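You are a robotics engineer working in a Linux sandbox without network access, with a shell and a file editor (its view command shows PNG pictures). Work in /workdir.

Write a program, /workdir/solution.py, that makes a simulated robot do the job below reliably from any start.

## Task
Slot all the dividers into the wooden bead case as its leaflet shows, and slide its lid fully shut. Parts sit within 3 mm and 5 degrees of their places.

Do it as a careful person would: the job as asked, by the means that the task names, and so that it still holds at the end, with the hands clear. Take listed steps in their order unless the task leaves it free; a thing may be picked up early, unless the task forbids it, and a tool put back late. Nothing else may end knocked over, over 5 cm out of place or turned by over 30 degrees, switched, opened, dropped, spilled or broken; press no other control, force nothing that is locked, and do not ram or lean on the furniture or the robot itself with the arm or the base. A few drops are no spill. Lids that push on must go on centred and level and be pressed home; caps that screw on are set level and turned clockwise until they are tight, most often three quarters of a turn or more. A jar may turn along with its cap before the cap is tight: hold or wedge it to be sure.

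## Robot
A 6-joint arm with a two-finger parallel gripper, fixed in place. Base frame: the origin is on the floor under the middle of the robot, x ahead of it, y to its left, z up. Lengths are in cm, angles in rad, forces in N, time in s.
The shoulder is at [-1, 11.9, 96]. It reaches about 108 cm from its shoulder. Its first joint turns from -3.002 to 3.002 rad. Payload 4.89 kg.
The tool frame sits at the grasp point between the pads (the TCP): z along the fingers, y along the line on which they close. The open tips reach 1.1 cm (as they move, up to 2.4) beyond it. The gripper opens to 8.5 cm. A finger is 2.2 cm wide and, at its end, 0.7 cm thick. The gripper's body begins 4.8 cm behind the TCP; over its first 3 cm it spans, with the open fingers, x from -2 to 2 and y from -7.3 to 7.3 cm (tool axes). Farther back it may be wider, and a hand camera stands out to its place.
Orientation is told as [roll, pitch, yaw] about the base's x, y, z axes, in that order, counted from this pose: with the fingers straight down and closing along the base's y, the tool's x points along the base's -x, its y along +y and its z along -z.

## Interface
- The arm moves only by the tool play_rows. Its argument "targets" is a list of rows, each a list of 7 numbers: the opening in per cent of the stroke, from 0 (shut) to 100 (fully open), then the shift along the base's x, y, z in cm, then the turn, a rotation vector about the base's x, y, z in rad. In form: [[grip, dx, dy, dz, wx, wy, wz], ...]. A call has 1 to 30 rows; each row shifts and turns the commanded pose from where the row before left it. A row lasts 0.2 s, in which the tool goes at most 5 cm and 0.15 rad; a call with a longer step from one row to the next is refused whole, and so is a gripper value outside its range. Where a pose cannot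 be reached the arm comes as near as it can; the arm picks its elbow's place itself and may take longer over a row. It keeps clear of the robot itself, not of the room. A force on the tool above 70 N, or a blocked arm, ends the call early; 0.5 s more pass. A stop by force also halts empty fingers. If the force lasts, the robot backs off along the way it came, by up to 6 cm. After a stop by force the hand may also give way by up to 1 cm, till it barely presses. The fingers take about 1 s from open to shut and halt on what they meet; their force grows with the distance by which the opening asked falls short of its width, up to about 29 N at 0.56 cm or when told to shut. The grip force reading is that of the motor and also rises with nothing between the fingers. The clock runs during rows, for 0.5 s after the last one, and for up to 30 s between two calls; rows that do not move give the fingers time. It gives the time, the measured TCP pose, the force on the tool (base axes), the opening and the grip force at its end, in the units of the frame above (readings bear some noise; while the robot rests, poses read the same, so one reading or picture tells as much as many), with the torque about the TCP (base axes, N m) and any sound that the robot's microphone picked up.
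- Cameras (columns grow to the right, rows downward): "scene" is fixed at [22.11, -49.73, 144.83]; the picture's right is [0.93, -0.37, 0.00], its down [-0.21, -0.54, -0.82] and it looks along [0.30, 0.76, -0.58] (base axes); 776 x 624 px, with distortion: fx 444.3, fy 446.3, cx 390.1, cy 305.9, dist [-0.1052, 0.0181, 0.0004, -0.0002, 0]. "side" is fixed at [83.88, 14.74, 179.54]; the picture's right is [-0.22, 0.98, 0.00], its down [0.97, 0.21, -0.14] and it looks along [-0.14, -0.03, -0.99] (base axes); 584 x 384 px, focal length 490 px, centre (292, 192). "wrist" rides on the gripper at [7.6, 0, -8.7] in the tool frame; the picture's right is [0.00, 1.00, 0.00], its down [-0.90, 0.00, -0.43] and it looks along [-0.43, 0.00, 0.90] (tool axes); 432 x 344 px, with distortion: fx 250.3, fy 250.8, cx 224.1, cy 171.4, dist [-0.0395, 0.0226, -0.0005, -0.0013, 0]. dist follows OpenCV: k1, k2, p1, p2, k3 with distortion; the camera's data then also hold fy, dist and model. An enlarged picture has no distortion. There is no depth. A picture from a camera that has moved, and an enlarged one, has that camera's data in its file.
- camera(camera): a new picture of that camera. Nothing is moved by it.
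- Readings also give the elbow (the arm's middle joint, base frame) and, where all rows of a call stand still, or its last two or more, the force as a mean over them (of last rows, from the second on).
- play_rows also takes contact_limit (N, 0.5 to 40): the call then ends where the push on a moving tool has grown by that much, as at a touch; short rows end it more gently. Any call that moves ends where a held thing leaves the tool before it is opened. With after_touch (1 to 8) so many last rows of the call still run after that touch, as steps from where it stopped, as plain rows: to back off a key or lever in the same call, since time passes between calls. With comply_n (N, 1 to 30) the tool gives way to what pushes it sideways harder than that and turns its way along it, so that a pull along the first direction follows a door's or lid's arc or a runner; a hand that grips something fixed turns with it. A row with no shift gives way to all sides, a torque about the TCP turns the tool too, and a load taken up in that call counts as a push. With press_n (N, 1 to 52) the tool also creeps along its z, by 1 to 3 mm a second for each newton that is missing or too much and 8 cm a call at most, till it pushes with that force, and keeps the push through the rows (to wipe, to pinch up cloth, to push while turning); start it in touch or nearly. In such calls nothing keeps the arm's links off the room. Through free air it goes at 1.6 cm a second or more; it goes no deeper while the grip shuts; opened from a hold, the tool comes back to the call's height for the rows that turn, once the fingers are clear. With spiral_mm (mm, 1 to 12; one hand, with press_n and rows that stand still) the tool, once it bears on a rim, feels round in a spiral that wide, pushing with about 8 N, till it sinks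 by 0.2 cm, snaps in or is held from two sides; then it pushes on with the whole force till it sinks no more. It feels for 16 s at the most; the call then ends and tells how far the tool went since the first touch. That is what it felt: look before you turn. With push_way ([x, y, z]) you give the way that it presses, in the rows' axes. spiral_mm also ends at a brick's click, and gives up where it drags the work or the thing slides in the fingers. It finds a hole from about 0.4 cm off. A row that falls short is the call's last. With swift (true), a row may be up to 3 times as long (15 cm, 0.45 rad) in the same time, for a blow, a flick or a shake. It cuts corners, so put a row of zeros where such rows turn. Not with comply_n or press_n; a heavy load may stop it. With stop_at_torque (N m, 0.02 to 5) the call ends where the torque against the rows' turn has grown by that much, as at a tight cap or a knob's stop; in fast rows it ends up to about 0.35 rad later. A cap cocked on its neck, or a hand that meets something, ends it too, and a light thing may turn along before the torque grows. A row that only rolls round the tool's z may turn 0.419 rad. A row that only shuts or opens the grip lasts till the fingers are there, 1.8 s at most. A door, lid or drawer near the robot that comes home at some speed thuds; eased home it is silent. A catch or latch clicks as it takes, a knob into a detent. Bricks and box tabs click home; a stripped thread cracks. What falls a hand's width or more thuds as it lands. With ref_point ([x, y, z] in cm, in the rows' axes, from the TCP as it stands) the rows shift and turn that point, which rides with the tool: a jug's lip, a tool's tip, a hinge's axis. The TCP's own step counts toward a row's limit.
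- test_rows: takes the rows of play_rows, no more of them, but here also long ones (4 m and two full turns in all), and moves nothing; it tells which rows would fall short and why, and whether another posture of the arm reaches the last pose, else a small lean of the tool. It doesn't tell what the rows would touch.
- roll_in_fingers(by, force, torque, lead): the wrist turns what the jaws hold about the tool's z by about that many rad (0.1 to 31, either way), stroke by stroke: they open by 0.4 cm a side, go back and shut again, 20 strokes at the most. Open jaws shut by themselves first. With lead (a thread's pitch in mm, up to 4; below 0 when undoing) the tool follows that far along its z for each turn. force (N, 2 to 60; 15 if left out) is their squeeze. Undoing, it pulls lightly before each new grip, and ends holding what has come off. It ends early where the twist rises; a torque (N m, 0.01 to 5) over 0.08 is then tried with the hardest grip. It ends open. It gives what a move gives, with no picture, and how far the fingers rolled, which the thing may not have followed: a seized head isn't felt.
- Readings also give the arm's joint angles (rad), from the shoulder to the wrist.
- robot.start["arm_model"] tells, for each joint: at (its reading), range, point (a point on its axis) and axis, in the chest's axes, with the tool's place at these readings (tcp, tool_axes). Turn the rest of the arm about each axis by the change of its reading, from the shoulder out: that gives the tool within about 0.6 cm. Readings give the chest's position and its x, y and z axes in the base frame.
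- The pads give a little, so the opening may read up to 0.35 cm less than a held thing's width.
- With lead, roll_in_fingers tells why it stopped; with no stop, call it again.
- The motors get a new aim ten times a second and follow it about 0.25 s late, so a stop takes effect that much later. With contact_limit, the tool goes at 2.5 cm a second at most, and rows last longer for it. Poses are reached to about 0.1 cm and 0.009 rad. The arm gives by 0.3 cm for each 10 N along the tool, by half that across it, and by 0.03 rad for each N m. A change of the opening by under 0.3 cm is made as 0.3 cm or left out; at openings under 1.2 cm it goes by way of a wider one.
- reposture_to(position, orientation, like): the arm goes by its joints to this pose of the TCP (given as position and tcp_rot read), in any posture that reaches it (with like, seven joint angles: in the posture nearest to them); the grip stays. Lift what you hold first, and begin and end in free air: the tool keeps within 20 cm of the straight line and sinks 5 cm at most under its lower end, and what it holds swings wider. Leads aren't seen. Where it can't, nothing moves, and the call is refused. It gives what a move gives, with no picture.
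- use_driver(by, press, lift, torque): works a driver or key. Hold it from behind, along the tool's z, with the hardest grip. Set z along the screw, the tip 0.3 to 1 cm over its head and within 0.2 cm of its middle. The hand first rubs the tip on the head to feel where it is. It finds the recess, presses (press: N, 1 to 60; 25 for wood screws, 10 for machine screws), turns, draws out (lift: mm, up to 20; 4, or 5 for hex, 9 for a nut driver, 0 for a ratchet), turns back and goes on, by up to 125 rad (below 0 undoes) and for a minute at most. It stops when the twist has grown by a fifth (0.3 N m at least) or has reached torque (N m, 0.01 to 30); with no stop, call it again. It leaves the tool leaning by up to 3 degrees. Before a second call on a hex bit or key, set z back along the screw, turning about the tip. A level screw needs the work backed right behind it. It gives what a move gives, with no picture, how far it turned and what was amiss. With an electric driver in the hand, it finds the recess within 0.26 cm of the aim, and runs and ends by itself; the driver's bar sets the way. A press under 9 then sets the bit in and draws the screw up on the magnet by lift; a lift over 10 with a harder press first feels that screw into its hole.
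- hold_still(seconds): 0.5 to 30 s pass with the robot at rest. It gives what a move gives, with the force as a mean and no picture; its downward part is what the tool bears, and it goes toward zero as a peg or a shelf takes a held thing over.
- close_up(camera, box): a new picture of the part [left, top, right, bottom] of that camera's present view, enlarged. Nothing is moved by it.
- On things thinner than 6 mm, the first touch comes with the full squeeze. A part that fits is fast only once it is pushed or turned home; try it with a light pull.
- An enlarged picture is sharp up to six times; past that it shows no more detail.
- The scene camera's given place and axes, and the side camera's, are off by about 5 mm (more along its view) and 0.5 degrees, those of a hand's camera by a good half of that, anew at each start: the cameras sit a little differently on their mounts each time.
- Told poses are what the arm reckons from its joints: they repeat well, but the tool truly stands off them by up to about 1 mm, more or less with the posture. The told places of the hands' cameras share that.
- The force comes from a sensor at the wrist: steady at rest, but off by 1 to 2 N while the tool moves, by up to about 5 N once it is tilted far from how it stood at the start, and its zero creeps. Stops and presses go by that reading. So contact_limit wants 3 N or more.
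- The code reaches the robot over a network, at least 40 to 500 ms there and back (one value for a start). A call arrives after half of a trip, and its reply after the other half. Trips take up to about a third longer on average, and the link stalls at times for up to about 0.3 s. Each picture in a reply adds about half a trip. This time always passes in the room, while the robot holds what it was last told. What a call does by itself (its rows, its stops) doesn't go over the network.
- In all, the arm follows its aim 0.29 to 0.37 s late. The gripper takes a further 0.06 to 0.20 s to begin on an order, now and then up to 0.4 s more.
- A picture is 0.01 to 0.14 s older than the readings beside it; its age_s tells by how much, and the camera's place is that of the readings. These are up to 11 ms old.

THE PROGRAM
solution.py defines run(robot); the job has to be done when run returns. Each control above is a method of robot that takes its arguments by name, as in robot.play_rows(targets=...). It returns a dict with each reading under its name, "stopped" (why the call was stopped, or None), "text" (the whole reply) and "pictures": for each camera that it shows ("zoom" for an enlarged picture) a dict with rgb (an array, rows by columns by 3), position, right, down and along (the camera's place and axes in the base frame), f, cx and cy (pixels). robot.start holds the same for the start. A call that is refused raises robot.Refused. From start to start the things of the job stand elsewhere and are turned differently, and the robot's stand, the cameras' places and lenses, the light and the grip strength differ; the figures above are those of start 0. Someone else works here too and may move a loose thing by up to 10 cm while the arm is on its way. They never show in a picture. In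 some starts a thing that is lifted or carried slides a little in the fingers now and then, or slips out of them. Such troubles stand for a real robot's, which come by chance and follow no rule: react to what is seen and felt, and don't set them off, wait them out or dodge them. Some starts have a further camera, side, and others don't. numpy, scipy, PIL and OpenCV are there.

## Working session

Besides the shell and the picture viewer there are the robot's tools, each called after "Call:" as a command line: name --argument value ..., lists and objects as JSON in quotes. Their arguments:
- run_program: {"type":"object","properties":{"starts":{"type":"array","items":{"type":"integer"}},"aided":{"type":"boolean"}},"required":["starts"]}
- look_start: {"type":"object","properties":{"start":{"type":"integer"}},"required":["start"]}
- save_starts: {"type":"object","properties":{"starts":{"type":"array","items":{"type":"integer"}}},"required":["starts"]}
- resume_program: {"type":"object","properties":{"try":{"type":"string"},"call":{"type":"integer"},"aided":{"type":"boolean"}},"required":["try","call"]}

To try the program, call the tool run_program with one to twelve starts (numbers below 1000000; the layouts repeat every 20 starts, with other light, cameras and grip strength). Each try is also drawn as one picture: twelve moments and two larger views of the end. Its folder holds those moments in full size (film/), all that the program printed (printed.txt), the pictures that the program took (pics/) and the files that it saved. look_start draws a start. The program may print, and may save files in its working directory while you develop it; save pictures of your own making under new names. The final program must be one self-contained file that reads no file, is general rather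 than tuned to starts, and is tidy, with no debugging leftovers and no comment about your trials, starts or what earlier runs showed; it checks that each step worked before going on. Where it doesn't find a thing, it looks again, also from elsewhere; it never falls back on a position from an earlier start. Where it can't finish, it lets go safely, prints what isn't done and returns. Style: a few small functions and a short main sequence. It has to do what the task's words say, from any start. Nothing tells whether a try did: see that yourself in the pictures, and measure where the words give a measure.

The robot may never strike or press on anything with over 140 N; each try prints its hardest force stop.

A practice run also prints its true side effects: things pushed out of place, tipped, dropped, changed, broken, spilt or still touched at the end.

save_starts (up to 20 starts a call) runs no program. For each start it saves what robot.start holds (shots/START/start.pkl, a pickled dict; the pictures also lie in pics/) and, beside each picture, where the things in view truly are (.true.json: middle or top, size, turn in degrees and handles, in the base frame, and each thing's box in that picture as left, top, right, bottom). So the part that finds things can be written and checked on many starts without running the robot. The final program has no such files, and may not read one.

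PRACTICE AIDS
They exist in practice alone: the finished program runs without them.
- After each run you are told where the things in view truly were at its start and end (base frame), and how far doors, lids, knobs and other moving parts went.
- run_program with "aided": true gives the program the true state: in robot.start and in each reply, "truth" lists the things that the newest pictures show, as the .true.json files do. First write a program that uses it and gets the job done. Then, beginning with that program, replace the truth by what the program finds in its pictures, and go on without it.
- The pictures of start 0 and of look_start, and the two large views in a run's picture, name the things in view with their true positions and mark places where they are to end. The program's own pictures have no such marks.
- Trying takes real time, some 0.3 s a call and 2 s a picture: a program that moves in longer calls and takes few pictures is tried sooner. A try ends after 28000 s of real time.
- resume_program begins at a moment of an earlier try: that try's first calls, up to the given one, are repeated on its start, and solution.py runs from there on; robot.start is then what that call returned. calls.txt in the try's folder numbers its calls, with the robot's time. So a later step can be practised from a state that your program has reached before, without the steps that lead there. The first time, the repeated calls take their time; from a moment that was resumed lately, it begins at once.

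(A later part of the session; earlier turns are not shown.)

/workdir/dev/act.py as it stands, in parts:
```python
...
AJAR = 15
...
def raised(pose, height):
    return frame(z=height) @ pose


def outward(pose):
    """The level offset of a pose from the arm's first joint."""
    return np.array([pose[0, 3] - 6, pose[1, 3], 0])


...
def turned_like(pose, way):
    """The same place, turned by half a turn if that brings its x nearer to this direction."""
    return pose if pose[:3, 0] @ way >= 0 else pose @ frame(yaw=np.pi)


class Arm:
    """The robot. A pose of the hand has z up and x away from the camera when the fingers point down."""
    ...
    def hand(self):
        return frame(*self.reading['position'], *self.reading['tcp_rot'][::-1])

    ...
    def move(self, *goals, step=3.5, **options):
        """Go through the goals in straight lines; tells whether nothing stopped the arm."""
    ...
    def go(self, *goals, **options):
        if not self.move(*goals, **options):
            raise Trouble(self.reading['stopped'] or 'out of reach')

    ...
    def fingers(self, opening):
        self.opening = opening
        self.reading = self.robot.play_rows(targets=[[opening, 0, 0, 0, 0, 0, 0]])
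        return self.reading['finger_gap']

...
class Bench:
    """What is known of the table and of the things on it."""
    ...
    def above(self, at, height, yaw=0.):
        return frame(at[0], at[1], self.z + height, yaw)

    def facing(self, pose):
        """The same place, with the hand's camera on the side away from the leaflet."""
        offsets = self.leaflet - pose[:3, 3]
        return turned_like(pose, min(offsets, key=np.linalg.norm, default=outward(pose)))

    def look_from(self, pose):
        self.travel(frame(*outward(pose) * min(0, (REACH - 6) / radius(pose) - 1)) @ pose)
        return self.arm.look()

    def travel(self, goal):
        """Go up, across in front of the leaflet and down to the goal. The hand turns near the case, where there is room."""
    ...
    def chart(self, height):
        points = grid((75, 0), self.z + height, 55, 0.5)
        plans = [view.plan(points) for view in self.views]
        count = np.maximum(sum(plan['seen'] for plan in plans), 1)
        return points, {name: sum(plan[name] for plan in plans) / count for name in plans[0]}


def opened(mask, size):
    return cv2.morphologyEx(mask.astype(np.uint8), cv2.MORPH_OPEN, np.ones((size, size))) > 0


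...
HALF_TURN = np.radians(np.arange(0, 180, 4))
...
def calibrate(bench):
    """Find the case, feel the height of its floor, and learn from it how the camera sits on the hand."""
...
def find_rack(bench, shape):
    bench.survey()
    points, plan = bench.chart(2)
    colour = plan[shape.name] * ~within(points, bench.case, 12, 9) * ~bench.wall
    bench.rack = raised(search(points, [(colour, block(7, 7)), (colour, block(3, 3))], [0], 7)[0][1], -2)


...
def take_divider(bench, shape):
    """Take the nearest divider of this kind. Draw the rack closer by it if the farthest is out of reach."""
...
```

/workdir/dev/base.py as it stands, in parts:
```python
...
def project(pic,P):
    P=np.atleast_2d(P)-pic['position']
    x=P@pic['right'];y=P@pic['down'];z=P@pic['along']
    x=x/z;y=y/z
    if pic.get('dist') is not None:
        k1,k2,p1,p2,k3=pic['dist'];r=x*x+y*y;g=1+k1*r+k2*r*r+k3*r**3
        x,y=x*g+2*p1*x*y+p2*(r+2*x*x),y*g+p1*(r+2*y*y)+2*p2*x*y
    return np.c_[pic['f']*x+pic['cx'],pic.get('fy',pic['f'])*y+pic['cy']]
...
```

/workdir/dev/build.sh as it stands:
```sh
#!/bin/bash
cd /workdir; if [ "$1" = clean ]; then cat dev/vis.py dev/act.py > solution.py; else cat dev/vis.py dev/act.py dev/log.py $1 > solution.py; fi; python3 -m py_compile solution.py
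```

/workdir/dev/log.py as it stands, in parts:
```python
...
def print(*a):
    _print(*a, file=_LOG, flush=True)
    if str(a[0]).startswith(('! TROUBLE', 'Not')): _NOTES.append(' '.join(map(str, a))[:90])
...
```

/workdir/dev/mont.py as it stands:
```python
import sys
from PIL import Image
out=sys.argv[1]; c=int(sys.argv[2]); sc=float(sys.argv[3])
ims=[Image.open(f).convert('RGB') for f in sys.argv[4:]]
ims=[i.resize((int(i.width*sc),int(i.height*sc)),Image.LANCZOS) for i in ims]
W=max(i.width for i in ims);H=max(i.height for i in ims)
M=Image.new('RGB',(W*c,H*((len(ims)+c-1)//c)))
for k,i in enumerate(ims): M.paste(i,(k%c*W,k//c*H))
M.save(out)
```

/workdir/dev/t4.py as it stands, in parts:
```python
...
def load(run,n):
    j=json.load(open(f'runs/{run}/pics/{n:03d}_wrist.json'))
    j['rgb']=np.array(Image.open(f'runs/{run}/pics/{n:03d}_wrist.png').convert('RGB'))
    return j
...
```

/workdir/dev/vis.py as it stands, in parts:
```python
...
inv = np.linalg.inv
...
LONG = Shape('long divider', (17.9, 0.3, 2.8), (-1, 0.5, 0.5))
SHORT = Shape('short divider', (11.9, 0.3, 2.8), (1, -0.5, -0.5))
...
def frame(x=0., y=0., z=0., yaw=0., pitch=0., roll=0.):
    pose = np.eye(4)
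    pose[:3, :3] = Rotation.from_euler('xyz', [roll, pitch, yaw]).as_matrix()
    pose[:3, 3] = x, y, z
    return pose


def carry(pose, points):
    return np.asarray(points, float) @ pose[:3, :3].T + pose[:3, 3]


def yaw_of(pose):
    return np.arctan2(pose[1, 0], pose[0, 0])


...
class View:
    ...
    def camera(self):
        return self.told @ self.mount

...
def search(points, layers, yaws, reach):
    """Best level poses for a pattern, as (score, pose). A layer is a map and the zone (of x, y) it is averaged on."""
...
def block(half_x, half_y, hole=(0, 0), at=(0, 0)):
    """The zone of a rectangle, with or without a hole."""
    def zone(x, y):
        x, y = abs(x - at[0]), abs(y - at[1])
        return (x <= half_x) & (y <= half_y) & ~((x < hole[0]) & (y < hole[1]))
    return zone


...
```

```bash
cd /workdir; sed -n '/< take_divider/,$p' runs/012_start59/log.txt | cut -c1-330
```

```text
< take_divider [1.42, -0.0, -2.92] [0.0, 0.0, 0.0]
  43 t106.3 n30 [58.02, 10.41, 84.46] [0.002, 0.002, -0.005] F [-0.1, 0.0, -0.3] T [0.02, -0.04, 0.01] gap 0.28 
  44 t107.8 n4 [57.99, 8.02, 78.07] [0.002, -0.005, -0.007] F [-0.8, -0.2, 2.8] T [0.0, -0.27, -0.01] gap 0.28 
  45 t109.2 n3 [58.07, 7.97, 78.01] [0.302, -0.002, -0.002] F [-0.7, 0.8, 1.9] T [-0.04, -0.17, 0.02] gap 0.28 
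  46 t110.8 n1 [58.07, 7.98, 78.03] [0.302, 0.0, -0.004] F [0.3, 0.2, 0.3] T [-0.01, 0.01, 0.0] gap 3.8  heard: thud
  47 t113.3 n9 [60.0, 8.03, 95.99] [0.0, -0.002, -0.005] F [0.0, -0.1, -0.9] T [0.04, -0.03, -0.01] gap 3.8 
  48 camera  CASE [79.3, 10.5] -20.0 0
  49 camera  CASE [79.3, 10.5] -20.0 0
TRUTH [67.1, 22.5, 0.1] -138.0 90
  50 t118.7 n21 [67.12, 22.47, 77.94] [-0.002, 0.003, 0.73] F [0.1, 0.3, 0.5] T [-0.02, -0.01, 0.01] gap 3.8 
  51 t121.6 n13 [67.16, 22.51, 76.33] [0.0, 0.002, 0.731] F [-0.3, 0.1, 1.5] T [0.09, 0.03, 0.0] gap 3.28 stopped in row 11: the force on the tool changed by as much as was ask
TIP 2.299999999999997 3.28
  52 t123.1 n1 [67.16, 22.48, 76.4] [-0.002, 0.0, 0.731] F [-0.2, -0.4, 3.2] T [0.06, -0.07, 0.01] gap 0.0 
GAP 0.0
  53 t124.9 n5 [67.12, 22.5, 78.26] [0.0, 0.0, 0.731] F [0.1, -0.1, -0.5] T [0.02, 0.0, -0.01] gap 0.0 
  54 t131.7 n30 [61.99, 8.02, 90.71] [0.002, 0.0, -1.574] F [-0.1, -0.1, -0.4] T [0.03, -0.03, -0.01] gap 0.0 
  55 t133.0 n3 [61.96, 7.99, 100.06] [0.002, 0.0, -1.574] F [0.0, 0.1, -0.5] T [0.02, -0.02, -0.02] gap 0.0 
  56 t136.6 n15 [62.06, 8.03, 100.11] [1.665, 0.0, -1.576] F [-1.0, 0.1, 1.6] T [0.12, 0.17, -0.08] gap 0.0  out of reach, approached as far as the arm can: row 14 (row 14: joint 4 at its end (1 is at the shoulder); short by 0.1 cm and 0.052 rad)
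ENDED out of reach
```

```bash
cd /workdir; python3 dev/mont.py /tmp/a.png 2 1.2 runs/012_start46/pics/041_wrist.png runs/012_start46/pics/044_wrist.png runs/012_start46/film/07_79s.png runs/012_start46/film/08_95s.png; sed -n 35,52p runs/012_start46/log.txt | cut -c1-250; cat runs/012_start46/printed.txt | head -20
```

```text
> take_divider long divider
> sight_dividers long divider
  28 t55.3 n21 [82.5, 12.94, 99.04] [0.0, 0.002, -0.002] F [0.1, 0.3, -0.6] T [-0.05, 0.01, 0.01] gap 1.28 
  29 camera  CASE [78.1, -10.2] 160.0 0
    search [(0.67, [84.4, 18.0], 66), (0.55, [76.2, 21.1], 66), (0.02, [69.4, 25.8], 178)]
  30 t66.5 n30 [76.94, 22.85, 99.1] [-0.002, 0.002, 1.145] F [0.4, -1.0, -0.1] T [0.12, 0.06, 0.01] gap 1.28 
  31 t67.5 n1 [76.92, 22.87, 99.65] [-0.002, 0.0, 1.145] F [0.2, -0.5, -0.7] T [0.07, 0.02, 0.0] gap 1.28 
  32 camera  CASE [78.1, -10.2] 160.0 0
    search [(0.68, [84.4, 17.8], 66), (0.48, [76.2, 21.1], 66), (0.02, [69.6, 25.9], 178)]
  33 t74.1 n7 [75.6, 19.66, 81.9] [0.0, 0.0, 1.145] F [0.1, 0.0, -0.4] T [0.02, 0.03, 0.01] gap 1.28 
  34 camera  CASE [78.1, -10.2] 160.0 0 HELD long divider [1.92, 0.21, -5.9] yaw -114.0 tilt 0
    fit long divider [76.37, 21.69, 74.66] [66.0, 0.0, 0.0] d [0.63, 0.04, 0.0] [0.0, 0.0, 0.0] share 1.00 n [39, 6, 11] err 0.052
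  35 t75.6 n1 [75.81, 20.3, 80.66] [0.0, 0.002, 1.145] F [-0.2, -0.2, 0.0] T [0.02, -0.02, 0.02] gap 1.28 
  36 t77.8 n7 [75.83, 20.29, 77.69] [0.0, 0.0, 1.145] F [-0.1, -0.3, -0.3] T [0.05, 0.0, 0.01] gap 1.28 
  37 t79.2 n1 [75.82, 20.3, 77.68] [0.0, 0.0, 1.154] F [-0.7, 0.2, -0.1] T [0.01, 0.01, 0.0] gap 0.29 
  38 t81.0 n5 [75.84, 20.31, 79.66] [-0.001, 0.0, 1.154] F [0.1, -0.2, -0.8] T [0.03, 0.02, 0.0] gap 0.29 
< take_divider [1.5, 0.0, -3.02] [0.0, 0.0, 0.0]
  39 t87.7 n30 [57.99, 1.88, 84.54] [-0.002, 0.003, -0.004] F [0.1, -0.2, -1.0] T [0.03, 0.03, 0.01] gap 0.29 
ENDED out of reach
0 troubles
```

View /tmp/a.png

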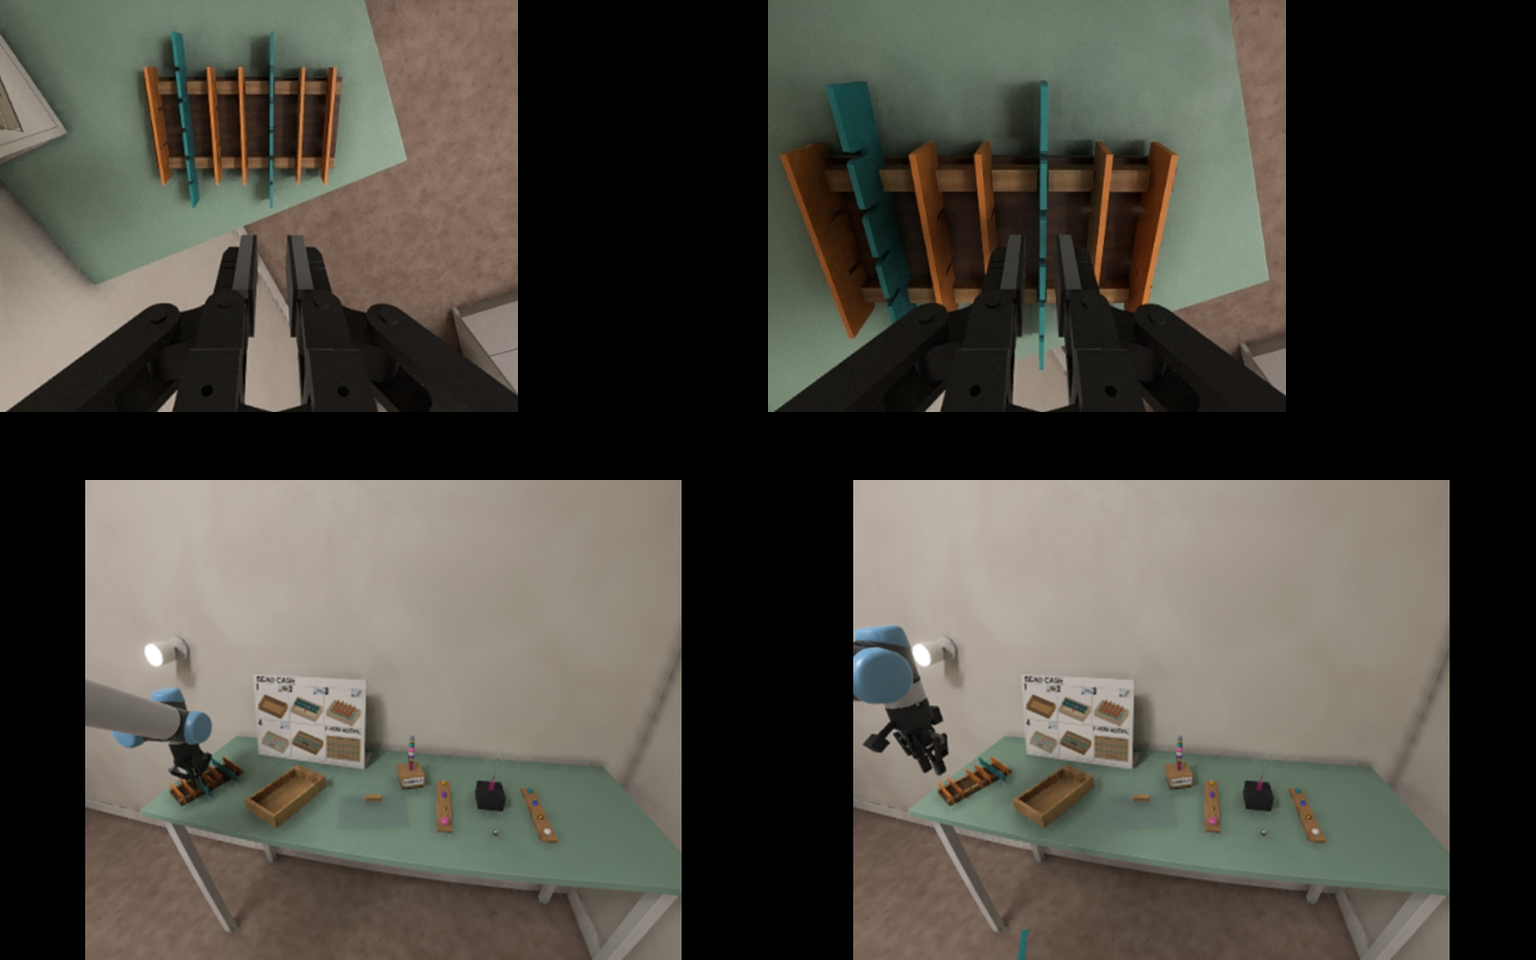

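```bash
cd /workdir; ls shots/6 shots/6/pics; python3 - <<'E'
import json
for s in (6,19):
    t=json.load(open(f'shots/{s}/pics/000_scene.true.json'))
    print(type(t))
    for x in (t if isinstance(t,list) else t.get('things',t)): print(x)
E
```

```text
shots/6:
pics
start.pkl

shots/6/pics:
000_scene.json
000_scene.png
000_scene.true.json
000_side.json
000_side.png
000_side.true.json
000_wrist.json
000_wrist.png
000_wrist.true.json
<class 'dict'>
{'name': 'wooden bead case', 'centre': [78.1, -10.2, 76.1], 'size': [19.8, 13.2, 4.2], 'yaw': 160.0, 'tilt': 0, 'foot_top_z': [74.0, 78.2], 'box': [336, 269, 437, 347]}
{'name': 'long divider', 'centre': [76.2, 21.5, 76.0], 'size': [17.9, 0.3, 2.8], 'yaw': -114.0, 'tilt': 0, 'foot_top_z': [74.6, 77.4], 'box': [243, 374, 343, 433]}
{'name': 'long divider', 'centre': [84.4, 17.8, 76.0], 'size': [17.9, 0.3, 2.8], 'yaw': -114.0, 'tilt': 0, 'foot_top_z': [74.6, 77.4], 'box': [227, 346, 320, 398]}
{'name': 'short divider', 'centre': [70.8, 24.0, 76.0], 'size': [11.9, 0.3, 2.8], 'yaw': -114.0, 'tilt': 0, 'foot_top_z': [74.6, 77.4], 'box': [274, 404, 344, 451]}
{'name': 'short divider', 'centre': [73.5, 22.7, 76.0], 'size': [11.9, 0.3, 2.8], 'yaw': -114.0, 'tilt': 0, 'foot_top_z': [74.6, 77.4], 'box': [266, 392, 336, 437]}
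{'name': 'short divider', 'centre': [79.0, 20.2, 76.0], 'size': [11.9, 0.3, 2.8], 'yaw': -114.0, 'tilt': 0, 'foot_top_z': [74.6, 77.4], 'box': [254, 371, 320, 412]}
{'name': 'short divider', 'centre': [81.7, 19.0, 76.0], 'size': [11.9, 0.3, 2.8], 'yaw': -114.0, 'tilt': 0, 'foot_top_z': [74.6, 77.4], 'box': [249, 361, 313, 400]}
{'name': 'short divider', 'centre': [87.2, 16.5, 76.0], 'size': [11.9, 0.3, 2.8], 'yaw': -114.0, 'tilt': 0, 'foot_top_z': [74.6, 77.4], 'box': [239, 344, 301, 379]}
{'name': 'sliding lid', 'centre': [77.6, -36.5, 74.9], 'size': [18.8, 12.6, 1.9], 'yaw': 102.0, 'tilt': 0, 'foot_top_z': [74.0, 75.9], 'box': [406, 242, 466, 284]}
<class 'dict'>
{'name': 'wooden bead case', 'centre': [79.3, 10.5, 76.1], 'size': [19.8, 13.2, 4.2], 'yaw': -20.0, 'tilt': 0, 'foot_top_z': [74.0, 78.2], 'box': [191, 285, 274, 348]}
{'name': 'long divider', 'centre': [82.7, 31.4, 76.0], 'size': [17.9, 0.3, 2.8], 'yaw': -92.0, 'tilt': 0, 'foot_top_z': [74.6, 77.4], 'box': [111, 329, 188, 386]}
{'name': 'long divider', 'centre': [91.7, 31.2, 76.0], 'size': [17.9, 0.3, 2.8], 'yaw': -92.0, 'tilt': 0, 'foot_top_z': [74.6, 77.4], 'box': [90, 319, 165, 371]}
{'name': 'short divider', 'centre': [76.7, 31.6, 76.0], 'size': [11.9, 0.3, 2.8], 'yaw': -92.0, 'tilt': 0, 'foot_top_z': [74.6, 77.4], 'box': [139, 343, 192, 386]}
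{'name': 'short divider', 'centre': [79.7, 31.5, 76.0], 'size': [11.9, 0.3, 2.8], 'yaw': -92.0, 'tilt': 0, 'foot_top_z': [74.6, 77.4], 'box': [131, 340, 183, 382]}
{'name': 'short divider', 'centre': [85.7, 31.3, 76.0], 'size': [11.9, 0.3, 2.8], 'yaw': -92.0, 'tilt': 0, 'foot_top_z': [74.6, 77.4], 'box': [116, 332, 168, 369]}
{'name': 'short divider', 'centre': [88.7, 31.2, 76.0], 'size': [11.9, 0.3, 2.8], 'yaw': -92.0, 'tilt': 0, 'foot_top_z': [74.6, 77.4], 'box': [110, 329, 160, 367]}
{'name': 'short divider', 'centre': [94.7, 31.1, 76.0], 'size': [11.9, 0.3, 2.8], 'yaw': -92.0, 'tilt': 0, 'foot_top_z': [74.6, 77.4], 'box': [96, 322, 146, 356]}
{'name': 'sliding lid', 'centre': [85.3, -7.3, 74.9], 'size': [18.8, 12.6, 1.9], 'yaw': 1.0, 'tilt': 0, 'foot_top_z': [74.0, 75.9], 'box': [226, 270, 300, 301]}
```

```bash
cd /workdir; cat dev/base.py; cat dev/t3.py
```

```text
import numpy as np, cv2, pickle
from scipy.spatial.transform import Rotation as Rot
DOWN=np.diag([-1.,1.,-1.])
def rot(yaw,pitch=0.,roll=0.):
    return (Rot.from_euler('z',yaw)*Rot.from_euler('y',pitch)*Rot.from_euler('x',roll)).as_matrix()@DOWN
class Arm:
    def __init__(s,robot):
        s.r=robot; s.last=robot.start; s.grip=100
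        s.p=np.array(s.last['position'],float); s.R=Rot.from_euler('xyz',s.last['tcp_rot']).as_matrix()@DOWN
    def go(s,p,R=None,grip=None,step=4.,**kw):
        p=np.array(p,float); R=s.R if R is None else R
        if grip is not None: s.grip=grip
        d=p-s.p; w=Rot.from_matrix(R@s.R.T).as_rotvec()
        n=max(1,int(np.ceil(max(np.linalg.norm(d)/step,np.linalg.norm(w)/0.14))))
        rows=[[s.grip,*(d/n),*(w/n)]]*n
        for i in range(0,n,30):
            s.last=s.r.play_rows(targets=[[float(v) for v in r] for r in rows[i:i+30]],**kw)
        s.p=p;s.R=R
        print('go',np.round(p,2),'->',s.last['position'],s.last['tcp_rot'],s.last['ft_force'],s.last['finger_gap'],s.last['stopped'],list(s.last.get('pictures',{})))
        return s.last
def save(name,pic):
    cv2.imwrite(name+'.png',pic['rgb'][...,::-1]); pickle.dump(pic,open(name+'.pkl','wb'))
def project(pic,P):
    P=np.atleast_2d(P)-pic['position']
    x=P@pic['right'];y=P@pic['down'];z=P@pic['along']
    x=x/z;y=y/z
    if pic.get('dist') is not None:
        k1,k2,p1,p2,k3=pic['dist'];r=x*x+y*y;g=1+k1*r+k2*r*r+k3*r**3
        x,y=x*g+2*p1*x*y+p2*(r+2*x*x),y*g+p1*(r+2*y*y)+2*p2*x*y
    return np.c_[pic['f']*x+pic['cx'],pic.get('fy',pic['f'])*y+pic['cy']]
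def zoom_at(robot,P,mag,name,cam='wrist',pic=None):
    u,v=project(pic,P)[0]; H,W=pic['rgb'].shape[:2]
    w,h=W/mag/2,H/mag/2
    u=np.clip(u,w,W-w);v=np.clip(v,h,H-h)
    z=robot.close_up(camera=cam,box=[float(u-w),float(v-h),float(u+w),float(v+h)])['pictures']['zoom']
    save(name,z); return z
def frame(t):
    c=np.array(t['centre'],float); c[2]=74; R=Rot.from_euler('z',t['yaw'],degrees=True).as_matrix()
    return lambda *p: c+R@np.array(p,float)
def pose(r): return np.array(r['position'],float),Rot.from_euler('xyz',r['tcp_rot']).as_matrix()@DOWN
def rows(robot,rs,tag='',**kw):
    r=robot.play_rows(targets=[[float(v) for v in x] for x in rs],**kw)
    print(tag,r['t'],r['position'],r['tcp_rot'],'F',r['ft_force'],'T',r['wrist_torque'],'gap',r['finger_gap'],r['grasp_force'],r['stopped'],[k for k in r if k not in robot.start])
    return r
def settle(a,n=3):
    for i in range(n):
        p,R=pose(a.last); d=a.p-p; w=Rot.from_matrix(a.R@R.T).as_rotvec()
        a.last=rows(a.r,[[a.grip,*d,*w]],'  settle %s %s'%(d.round(2),w.round(3)))
import sys,pickle,time; sys.path.insert(0,'dev')
from vis import *
for s in [21,28,32,37,39]:
    L={t:pickle.load(open(f'runs/007_start{s}/{t}.pkl','rb')) for t in ['s0','s1','s2','c0','c1','c2']}
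    white=table_colour(np.vstack([L[k]['pictures']['wrist']['rgb'] for k in ('s0','s1','s2')]))
    V={k:View(r['pictures']['wrist'],np.eye(4),white,np.eye(4)) for k,r in L.items()}
    for k in ['c0','c1','c2']:
        tc=[t for t in L[k]['truth'] if 'wooden' in t['name']][0]
        p=frame(*tc['centre'][:2],74,np.radians(tc['yaw']))
        f=fit([V[k]],CASE,p,(2,2,1,.1,0,0),(1,.6,.3,.2))
        g=fit([V[k]],CASE,p,(2,2,1,.1,.02,.02),(1,.6,.3,.2))
        print(s,k,tc['centre'],(f.pose[:3,3]-p[:3,3]).round(2),round(np.degrees(yaw_of(f.pose)),2),'%.2f %.3f'%(f.share,f.error),f.counts,'| tilt free',(g.pose[:3,3]-p[:3,3]).round(2),g.pose[:2,2].round(3),'%.3f'%g.error, V[k].told[:3,2].round(3))
```

```bash
cd /workdir; cat > dev/top.py <<'E'
import pickle,sys,json,numpy as np,cv2
sys.path.insert(0,'dev')
from base import project
tiles=[]
for s in range(20):
    st=pickle.load(open(f'shots/{s}/start.pkl','rb'))
    pic=st['pictures']['scene']
    sc=3
    xs=np.arange(120,35,-1/sc); ys=np.arange(65,-65,-1/sc)
    P=np.stack(np.broadcast_arrays(xs[:,None],ys[None],74.),-1)
    uv=project(pic,P.reshape(-1,3)).reshape(*P.shape[:2],2).astype(np.float32)
    im=cv2.remap(np.ascontiguousarray(pic['rgb']),uv[...,0],uv[...,1],cv2.INTER_LINEAR)
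    for x in range(40,121,10): cv2.line(im,(0,int((120-x)*sc)),(8,int((120-x)*sc)),(255,255,0)); cv2.putText(im,str(x),(9,int((120-x)*sc)+4),0,0.3,(255,255,0))
    for y in range(-60,61,20): cv2.putText(im,str(y),(int((65-y)*sc)-8,im.shape[0]-3),0,0.3,(255,255,0))
    cv2.putText(im,str(s),(40,20),0,0.7,(255,0,0),2)
    tiles.append(im)
M=np.vstack([np.hstack(tiles[i:i+4]) for i in range(0,20,4)])
cv2.imwrite('/tmp/top.png',M[...,::-1]); print(M.shape)
E
python3 dev/top.py
```

```text
(1275, 1560, 3)
```

View /tmp/top.png

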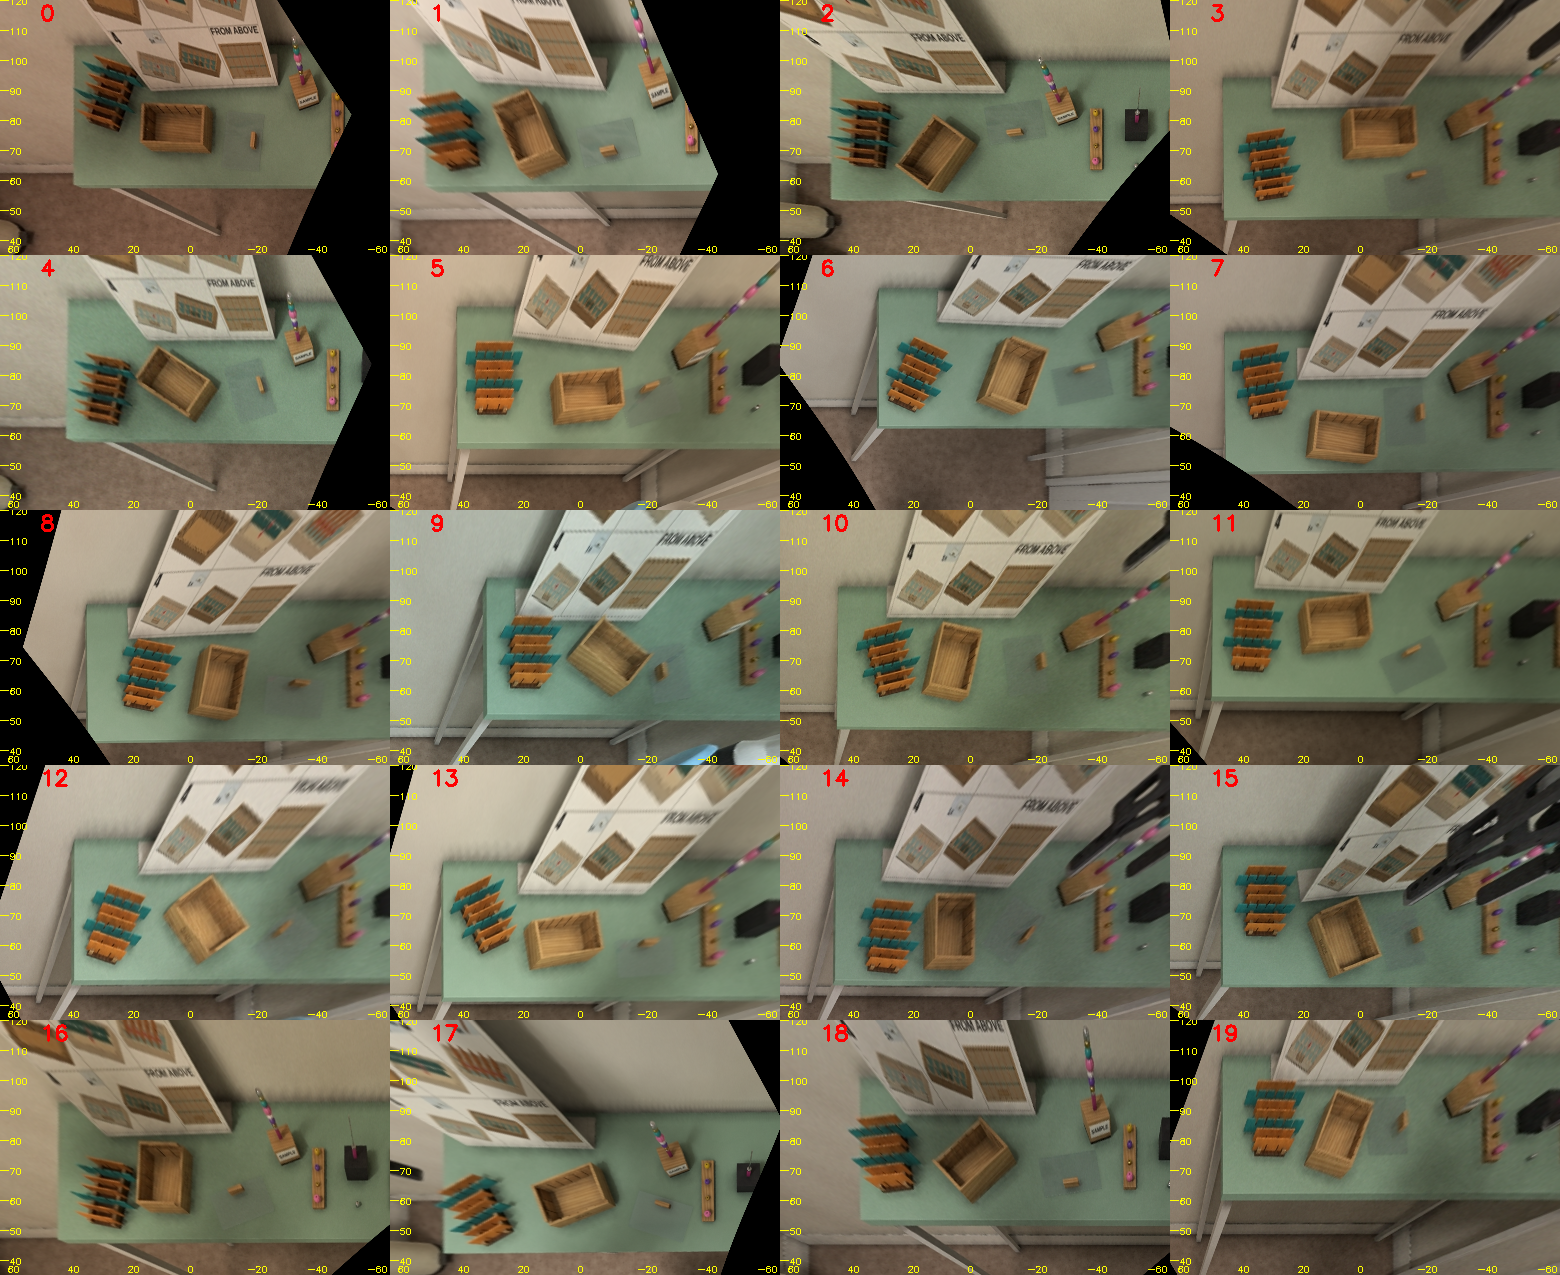

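```bash
cd /workdir; python3 - <<'E'
import pickle,numpy as np
for s in range(20):
    st=pickle.load(open(f'shots/{s}/start.pkl','rb'))
    m=st['arm_model']
    if s==0: print(m); print([k for k in st])
    print(s, st['chest position'], st['position'], end=' | ')
E
```

```text
{'at': [0.53634, 0.08517, 0.0, 1.61373, 1.69943, 1.57149, 0.53547], 'range': [[-2.96706, 2.96706], [-1.65806, 1.95477], [0.0, 0.0], [0.03491, 2.86234], [-1.15192, 4.76475], [-2.96706, 2.96706], [-3.05433, 3.05433]], 'point': [[6.0, 0.0, 0.0], [-1.05, 11.86, 0.0], [-1.05, 11.86, 0.0], [8.75, 2.45, 42.35], [42.17, 22.32, 37.34], [35.68, 33.23, 37.34], [44.28, 38.34, 27.34]], 'axis': [[0.0, 0.0, 1.0], [-0.511, 0.8596, 0.0], [0.0, 0.0, 0.0], [-0.511, 0.8596, 0.0], [0.511, -0.8596, 0.0], [-0.8596, -0.511, -0.0004], [0.0007, -0.0003, -1.0]], 'slides': [False, False, False, False, False, False, False], 'tcp': [44.29, 38.34, 13.14], 'tool_axes': [[-1.0, -0.0009, -0.0007], [-0.0009, 1.0, -0.0003], [0.0007, -0.0003, -1.0]]}
['stopped', 'text', 't', 'position', 'tcp_rot', 'ft_force', 'wrist_torque', 'finger_gap', 'grasp_force', 'joint angles', 'elbow', 'chest position', 'chest axes', 'pictures', 'arm_model']
0 [-0.01, 0.01, 96.0] [44.27, 38.33, 109.14] | 1 [0.0, 0.02, 96.01] [37.16, 48.16, 109.27] | 2 [-0.0, 0.01, 96.0] [35.52, 40.02, 105.24] | 3 [0.01, -0.03, 95.99] [54.85, 11.41, 107.09] | 4 [-0.01, 0.01, 95.99] [37.78, 32.69, 107.33] | 5 [0.0, 0.01, 96.03] [44.47, -17.19, 102.17] | 6 [0.01, -0.01, 96.0] [38.84, -36.62, 107.71] | 7 [-0.0, -0.01, 96.02] [48.59, -18.78, 104.54] | 8 [0.0, -0.0, 96.01] [55.52, -28.63, 100.9] | 9 [-0.01, 0.0, 96.01] [49.45, -39.15, 100.49] | 10 [0.01, 0.0, 96.01] [63.57, -5.61, 101.07] | 11 [-0.02, -0.01, 96.0] [45.23, -16.39, 108.92] | 12 [0.01, 0.02, 95.98] [44.63, -12.05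, 101.02] | 13 [-0.02, 0.02, 96.01] [55.26, -9.44, 108.24] | 14 [-0.01, -0.01, 96.0] [41.51, 16.58, 104.64] | 15 [0.02, -0.01, 96.01] [43.29, 30.16, 109.17] | 16 [-0.01, 0.0, 96.02] [49.29, 39.08, 104.19] | 17 [-0.0, 0.01, 96.01] [55.18, 9.81, 101.07] | 18 [-0.01, -0.01, 95.99] [52.29, 20.24, 100.87] | 19 [0.0, -0.01, 96.0] [46.61, -4.15, 101.59] | 
```

```bash
cd /workdir; cat > dev/x2.py <<'E'

def _flat(bench, shape, near):
    r = bench.arm.robot.camera(camera='wrist')
    ts = [t for t in r['truth'] if t['name'] == shape.name]
    if not ts: print('TRUTH none'); return None
    t = min(ts, key=lambda t: np.hypot(*(np.array(t['centre'][:2]) - near[:2])))
    print('TRUTH', t['centre'], t['yaw'], t['tilt'], 'in hand', carry(inv(bench.arm.hand), t['centre']).round(2))
    return t
def _run(robot):
    bench = Bench(Arm(robot)); arm = bench.arm
    calibrate(bench); find_rack(bench, LONG)
    points, plan = bench.chart(0)
    score, spot = search(points, [(opened(plan['table'] > 0.5, 2) * (points[..., 0] < bench.back - 8) * (abs(points[..., 1] - 5) < 30), block(11, 4))], HALF_TURN[::3], 13)[0]
    spot = turned_like(spot, (1, 0, 0))
    for shape, tilts in ((LONG, (1.35, -1.35)), (SHORT, (1.35, -1.45, 1.2))):
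        held = take_divider(bench, shape)
        for tilt in tilts:
            side = np.sign(tilt)
            bench.travel(raised(spot, 6))
            arm.go(raised(spot, 3.4) @ frame(roll=0.3) @ frame(-held[0, 3]))
            arm.fingers(60)
            bench.look_from(raised(spot @ frame(2), 22))
            t = _flat(bench, shape, spot[:3, 3])
            grip = turned_like(bench.above(t['centre'], 0, np.radians(t['yaw'])), (1, 0, 0))
            arm.opening = 45
            bench.travel(raised(grip, 4))
            arm.move(raised(grip, 1.5), step=0.2, contact_limit=3)
            print('TIP', arm.hand[2, 3] - bench.z, arm.reading['finger_gap'])
            print('GAP', arm.fingers(0))
            arm.go(raised(arm.aim, 2), step=0.5)
            _flat(bench, shape, arm.hand[:3, 3])
            rest = bench.facing(min((bench.case @ frame(x, 0, 4.2, np.pi / 2) for x in (-9.45, 9.45)), key=lambda p: p[0, 3]))
            bench.travel(raised(rest, 4))
            arm.move(raised(rest, 1.5), step=0.2, contact_limit=3)
            print('TOUCH', (arm.hand - rest)[2, 3])
            arm.fingers(41)
            _flat(bench, shape, arm.hand[:3, 3])
            arm.go(raised(rest, 0.2), step=0.3, contact_limit=4)
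            print('GAP', arm.fingers(0))
            arm.go(raised(arm.aim, 3), step=0.5)
            _flat(bench, shape, arm.hand[:3, 3])
            up = bench.above((min(bench.back - 11, 78), bench.case[1, 3]), 13)
            up = up @ frame(yaw=np.arctan2(*outward(up)[1::-1]) - side * np.pi / 2)
            bench.travel(up)
            arm.go(up @ frame(roll=tilt))
            print('JOINTS', arm.reading['joint angles'])
            _flat(bench, shape, arm.hand[:3, 3])
            arm.fingers(41)
            arm.reading = robot.hold_still(seconds=0.5)
            _flat(bench, shape, arm.hand[:3, 3])
            print('GAP', arm.fingers(0))
            arm.go(up)
            _flat(bench, shape, arm.hand[:3, 3])
            if arm.reading['finger_gap'] < 0.15: return
            held = frame(0, 0, -3)
        bench.travel(raised(bench.case, 4))
        arm.fingers(30)
        arm.go(raised(arm.aim, 8))
        arm.opening = AJAR
E
dev/build.sh dev/x2.py
```

```text
(no output)
```

Call:
run_program --starts '[46,51]' --aided true

```text
start 46: the program ran to its end; ended at 149 s after 68 calls; force stops 0; side effects: none; picture: runs/013_start46/film.png
truly, at the start (base frame, cm): wooden bead case middle [78.1, -10.2, 76.1], turned 160.0 degrees; long divider middle [76.2, 21.5, 76.0], turned -114.0 degrees; long divider middle [84.4, 17.8, 76.0], turned -114.0 degrees; short divider middle [70.8, 24.0, 76.0], turned -114.0 degrees; short divider middle [73.5, 22.8, 76.0], turned -114.0 degrees; short divider middle [79.0, 20.3, 76.0], turned -114.0 degrees; short divider middle [81.7, 19.0, 76.0], turned -114.0 degrees; short divider middle [87.2, 16.6, 76.0], turned -114.0 degrees; sliding lid middle [77.6, -36.5, 74.9], turned 102.0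 degrees
truly, at the end (base frame, cm): wooden bead case middle [78.1, -10.2, 76.1], turned 160.0 degrees; long divider middle [80.8, -10.1, 77.8], turned 88.0 degrees; long divider middle [84.5, 17.8, 76.0], turned -114.0 degrees; short divider middle [70.9, 24.0, 76.0], turned -114.0 degrees; short divider middle [73.6, 22.7, 76.0], turned -114.0 degrees; short divider middle [79.0, 20.2, 76.0], turned -114.0 degrees; short divider middle [81.8, 19.0, 76.0], turned -114.0 degrees; short divider middle [87.2, 16.5, 76.0], turned -114.0 degrees; sliding lid middle [77.6, -36.5, 74.9], turned 102.0 degrees; case leaflet middle [102.0, -8.5, 88.9], turned -92.0 degrees; divider rack middle [79.0, 20.2, 74.8], turned -114.0 degrees; sample stand middle [92.1, -45.5, 82.3], turned -70.0 degrees
FINISHED
0 troubles

start 51: the program ran to its end; ended at 176 s after 68 calls; force stops 0; side effects: none; picture: runs/013_start51/film.png
truly, at the start (base frame, cm): wooden bead case middle [79.7, 13.4, 76.1], turned -83.0 degrees; long divider middle [73.6, 39.7, 76.0], turned -93.0 degrees; long divider middle [82.6, 39.2, 76.0], turned -93.0 degrees; short divider middle [67.6, 40.1, 76.0], turned -93.0 degrees; short divider middle [70.6, 39.9, 76.0], turned -93.0 degrees; short divider middle [76.6, 39.6, 76.0], turned -93.0 degrees; short divider middle [79.6, 39.4, 76.0], turned -93.0 degrees; short divider middle [85.6, 39.0, 76.0], turned -93.0 degrees; sliding lid middle [68.6, -14.0, 74.9], turned 116.0 degrees
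truly, at the end (base frame, cm): wooden bead case middle [79.7, 13.4, 76.1], turned -83.0 degrees; long divider middle [83.3, 14.3, 76.5], turned -88.0 degrees; long divider middle [82.6, 39.2, 76.0], turned -93.0 degrees; short divider middle [67.6, 40.1, 76.0], turned -93.0 degrees; short divider middle [70.6, 39.9, 76.0], turned -93.0 degrees; short divider middle [76.6, 39.6, 76.0], turned -93.0 degrees; short divider middle [79.6, 39.4, 76.0], turned -93.0 degrees; short divider middle [85.6, 39.0, 76.0], turned -93.0 degrees; sliding lid middle [68.6, -14.0, 74.9], turned 116.0 degrees; case leaflet middle [97.9, 17.3, 88.9], turned -92.0 degrees; divider rack middle [76.6, 39.6, 74.8], turned -93.0 degrees; sample stand middle [87.1, -25.5, 82.3], turned -70.0 degrees
FINISHED
0 troubles
```

```bash
cd /workdir; for s in 46 51; do sed -n '/< take_divider/,$p' runs/013_start$s/log.txt | grep -v "camera " | cut -c1-200 | sed 's/T \[.*\] gap/gap/'; done
```

```text
< take_divider [1.45, 0.0, -3.03] [0.0, 0.0, 0.0]
  39 t94.6 n30 [72.52, -3.66, 84.58] [-0.007, -0.002, -0.839] F [-0.1, -0.6, -0.1] gap 0.29 
  40 t96.8 n7 [72.56, 9.47, 80.1] [-0.007, 0.0, -0.839] F [0.0, -0.1, -0.1] gap 0.29 
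  41 t98.2 n3 [71.53, 10.61, 77.46] [0.3, 0.0, -0.847] F [0.2, 0.0, 0.5] gap 0.29 
  42 t99.9 n1 [71.53, 10.61, 77.46] [0.3, 0.0, -0.847] F [0.5, 0.2, 0.4] gap 5.12 
  43 t102.7 n10 [73.86, 7.99, 96.07] [-0.006, -0.002, -0.848] F [0.0, -0.1, -0.5] gap 5.12 
TRUTH [72.1, 9.4, 74.1] 131.0 90 in hand [ -2.27  -0.26 -21.97]
  46 t105.5 n7 [72.13, 9.37, 78.09] [-0.002, -0.002, -0.857] F [0.3, 0.1, -0.1] gap 3.84 
  47 t108.5 n13 [72.15, 9.39, 76.32] [-0.002, -0.002, -0.857] F [-0.3, -0.6, -0.2] gap 3.84 stopped in row 12: the force on the tool changed by as much as was ask
TIP 2.259999999999991 3.84
  48 t109.9 n1 [72.16, 9.4, 76.44] [0.0, -0.002, -0.857] F [0.6, 0.5, 2.1] gap 2.82 
GAP 2.82
  49 t111.7 n5 [72.15, 9.39, 78.32] [-0.002, -0.002, -0.857] F [0.4, -0.4, -0.4] gap 2.82 
TRUTH [72.1, 9.4, 76.0] 131.0 90 in hand [-0.04 -0.03 -2.32]
  51 t118.4 n28 [69.39, -6.97, 82.23] [-0.004, 0.002, 1.215] F [-0.2, -0.3, 0.2] gap 2.82 
  52 t121.2 n13 [69.33, -7.02, 80.61] [-0.004, 0.002, 1.215] F [0.0, 0.1, 0.6] gap 2.82 stopped in row 11: the force on the tool changed by as much as was ask
TOUCH 2.3499999999999943
  53 t123.1 n1 [69.33, -7.02, 80.62] [-0.004, 0.002, 1.215] F [0.0, 0.0, 0.3] gap 3.49 
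TRUTH [69.3, -7.2, 78.3] -110.0 90 in hand [-0.17 -0.03 -2.32]
  55 t125.7 n8 [69.35, -6.96, 78.5] [-0.002, 0.001, 1.223] F [0.1, 0.2, 0.1] gap 3.49 
  56 t127.3 n1 [69.35, -6.96, 78.51] [-0.002, 0.001, 1.223] F [0.2, 0.3, 0.2] gap 2.75 
GAP 2.75
  57 t129.5 n7 [69.34, -6.96, 81.51] [-0.002, 0.001, 1.223] F [0.2, -0.5, -0.3] gap 2.75 
TRUTH [69.2, -7.1, 81.4] -110.0 90 in hand [-0.18  0.08 -0.11]
  59 t136.6 n30 [78.02, -10.19, 84.63] [0.002, 0.0, -1.707] F [0.3, -0.1, 0.0] gap 2.75 
  60 t137.5 n1 [77.97, -10.19, 87.05] [0.002, 0.0, -1.707] F [0.1, 0.2, -0.6] gap 2.75 
  61 t140.7 n11 [77.96, -10.15, 87.1] [1.354, -0.003, -1.714] F [-0.3, -0.9, 2.5] gap 2.75 
JOINTS [-0.415, 0.958, 0.0, 1.922, 4.225, 1.306, 1.506]
TRUTH [78.1, -10.1, 87.0] 82.0 168 in hand [-0.07 -0.07 -0.15]
  63 t142.3 n1 [77.98, -10.14, 87.06] [1.353, -0.003, -1.714] F [-0.2, -1.1, 2.8] gap 3.52 
  64 t143.5 n0 [77.98, -10.14, 87.06] [1.353, -0.003, -1.714] F [-0.5, -0.7, 2.6] gap 3.52 
TRUTH [80.8, -10.1, 77.8] 88.0 91 in hand [-0.47 -8.44 -4.72]
  66 t145.3 n1 [77.98, -10.14, 87.06] [1.353, -0.003, -1.714] F [-0.4, -0.5, 2.9] gap 0.0 
GAP 0.0
  67 t148.3 n11 [77.95, -10.12, 87.09] [0.004, 0.002, -1.714] F [0.5, -0.3, 0.0] gap 0.0 
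TRUTH [80.8, -10.1, 77.8] 88.0 91 in hand [-0.41  2.78 -9.3 ]
FINISHED
< take_divider [1.63, -0.0, -2.96] [0.0, 0.0, 0.0]
  40 t112.6 n30 [65.02, 13.57, 84.51] [0.005, -0.002, 0.504] F [0.0, 0.0, -0.2] gap 0.29 
  41 t117.1 n17 [65.04, -12.86, 79.95] [0.002, 0.002, 1.254] F [0.2, 0.1, 0.0] gap 0.29 
  42 t118.8 n3 [64.47, -14.48, 77.38] [0.302, 0.0, 1.255] F [0.1, 1.0, 0.2] gap 0.29 
  43 t120.8 n1 [64.51, -14.44, 77.38] [0.3, 0.001, 1.255] F [0.2, 0.6, 0.5] gap 5.08 
  44 t123.9 n10 [65.63, -10.92, 95.95] [0.004, -0.003, 1.255] F [-0.3, 0.1, -0.1] gap 5.08 
TRUTH [65.3, -13.0, 74.4] 72.0 90 in hand [ -2.14  -0.42 -21.54]
  47 t127.7 n7 [65.28, -12.85, 77.97] [0.002, 0.0, 1.255] F [-0.2, 0.0, 0.1] gap 3.81 
  48 t130.6 n13 [65.27, -12.85, 76.59] [0.002, 0.0, 1.255] F [0.3, 0.1, 0.7] gap 3.81 stopped in row 10: the force on the tool changed by as much as was ask
TIP 2.5799999999999983 3.81
  49 t132.4 n1 [65.3, -12.88, 76.69] [0.002, 0.0, 1.255] F [0.3, -0.2, 2.5] gap 2.79 
GAP 2.79
  50 t134.5 n5 [65.28, -12.82, 78.6] [0.0, 0.0, 1.255] F [0.0, 0.1, -0.7] gap 2.79 
TRUTH [65.2, -13.0, 76.4] 72.0 90 in hand [-0.2   0.02 -2.2 ]
  52 t142.0 n28 [78.69, 22.78, 82.14] [0.003, -0.002, 0.12] F [-0.1, 0.3, -0.1] gap 2.79 
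  53 t145.3 n13 [78.63, 22.78, 80.58] [0.003, -0.002, 0.12] F [0.4, 0.1, 0.4] gap 2.79 stopped in row 11: the force on the tool changed by as much as was ask
TOUCH 2.3699999999999903
  54 t147.1 n1 [78.62, 22.78, 80.58] [0.003, -0.002, 0.112] F [0.1, 0.2, 0.1] gap 3.52 
TRUTH [78.5, 22.8, 78.3] 7.0 90 in hand [-0.12  0.03 -2.28]
  56 t150.5 n8 [78.67, 22.81, 78.4] [-0.003, 0.003, 0.112] F [0.1, 0.0, 0.5] gap 3.52 
  57 t152.3 n1 [78.67, 22.81, 78.4] [-0.003, 0.003, 0.112] F [0.0, 0.0, 0.6] gap 2.75 
GAP 2.75
  58 t154.9 n7 [78.63, 22.8, 81.45] [-0.003, 0.003, 0.112] F [-0.1, -0.1, -0.4] gap 2.75 
TRUTH [78.4, 22.8, 81.4] 7.0 90 in hand [-0.23  0.03 -0.05]
  60 t160.8 n20 [78.03, 13.38, 86.98] [-0.004, 0.007, -1.387] F [-0.4, -0.1, -0.1] gap 2.75 
  61 t164.2 n11 [77.96, 13.35, 87.08] [1.345, 0.003, -1.386] F [-1.8, -0.7, 1.4] gap 2.75 
JOINTS [-0.091, 0.958, 0.0, 1.908, 4.203, 1.302, 1.511]
TRUTH [78.0, 13.5, 87.0] -80.0 167 in hand [-0.14 -0.06 -0.08]
  63 t167.1 n1 [78.03, 13.34, 87.02] [1.347, 0.001, -1.384] F [-2.0, -0.7, 1.1] gap 3.43 
  64 t168.6 n0 [78.03, 13.34, 87.02] [1.347, 0.002, -1.386] F [-1.9, -0.7, 1.0] gap 3.43 
TRUTH [83.3, 14.3, 76.5] -88.0 90 in hand [ 0.05 -9.07 -7.56]
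  66 t171.1 n1 [78.03, 13.34, 87.02] [1.347, 0.002, -1.384] F [-1.6, -0.6, 0.9] gap 0.0 
GAP 0.0
  67 t174.6 n11 [78.01, 13.41, 87.05] [-0.001, 0.003, -1.389] F [-0.4, -0.6, 0.4] gap 0.0 
TRUTH [83.3, 14.3, 76.5] -88.0 90 in hand [  0.11   5.37 -10.54]
FINISHED
```

```bash
cd /workdir; cat > dev/x3.py <<'E'

def _flat(arm, tag=''):
    r = arm.robot.camera(camera='wrist')
    ts = [t for t in r['truth'] if 'divider' in t['name']]
    if not ts: _print(tag, 'TRUTH none'); return None
    t = min(ts, key=lambda t: np.linalg.norm(np.array(t['centre']) - arm.hand[:3, 3]))
    _print(tag, 'tilt', t['tilt'], 'in hand', carry(inv(arm.hand), t['centre']).round(2), 'gap', arm.reading['finger_gap'], 'roll', arm.reading['tcp_rot'][0])
def _run(robot):
    arm = Arm(robot); arm.opening = 0
    up = frame(*arm.hand[:3, 3] + (0, 0, 10), yaw_of(arm.hand))
    arm.go(up @ frame(roll=1.35), up @ frame(roll=1.57))
    _flat(arm, 'level')
    arm.fingers(38)
    _flat(arm, 'open')
    for roll in (1.53, 1.49, 1.45, 1.41, 1.37, 1.3):
        arm.go(up @ frame(roll=roll))
        _flat(arm)
    arm.fingers(0)
    _flat(arm, 'shut')
E
dev/build.sh dev/x3.py; sed -n 58,64p runs/013_start46/calls.txt | cut -c1-150
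```

```text
58 129.7 s camera
59 136.6 s play_rows
60 137.5 s play_rows
61 140.7 s play_rows
62 140.9 s camera
63 142.3 s play_rows
64 143.5 s hold_still
```

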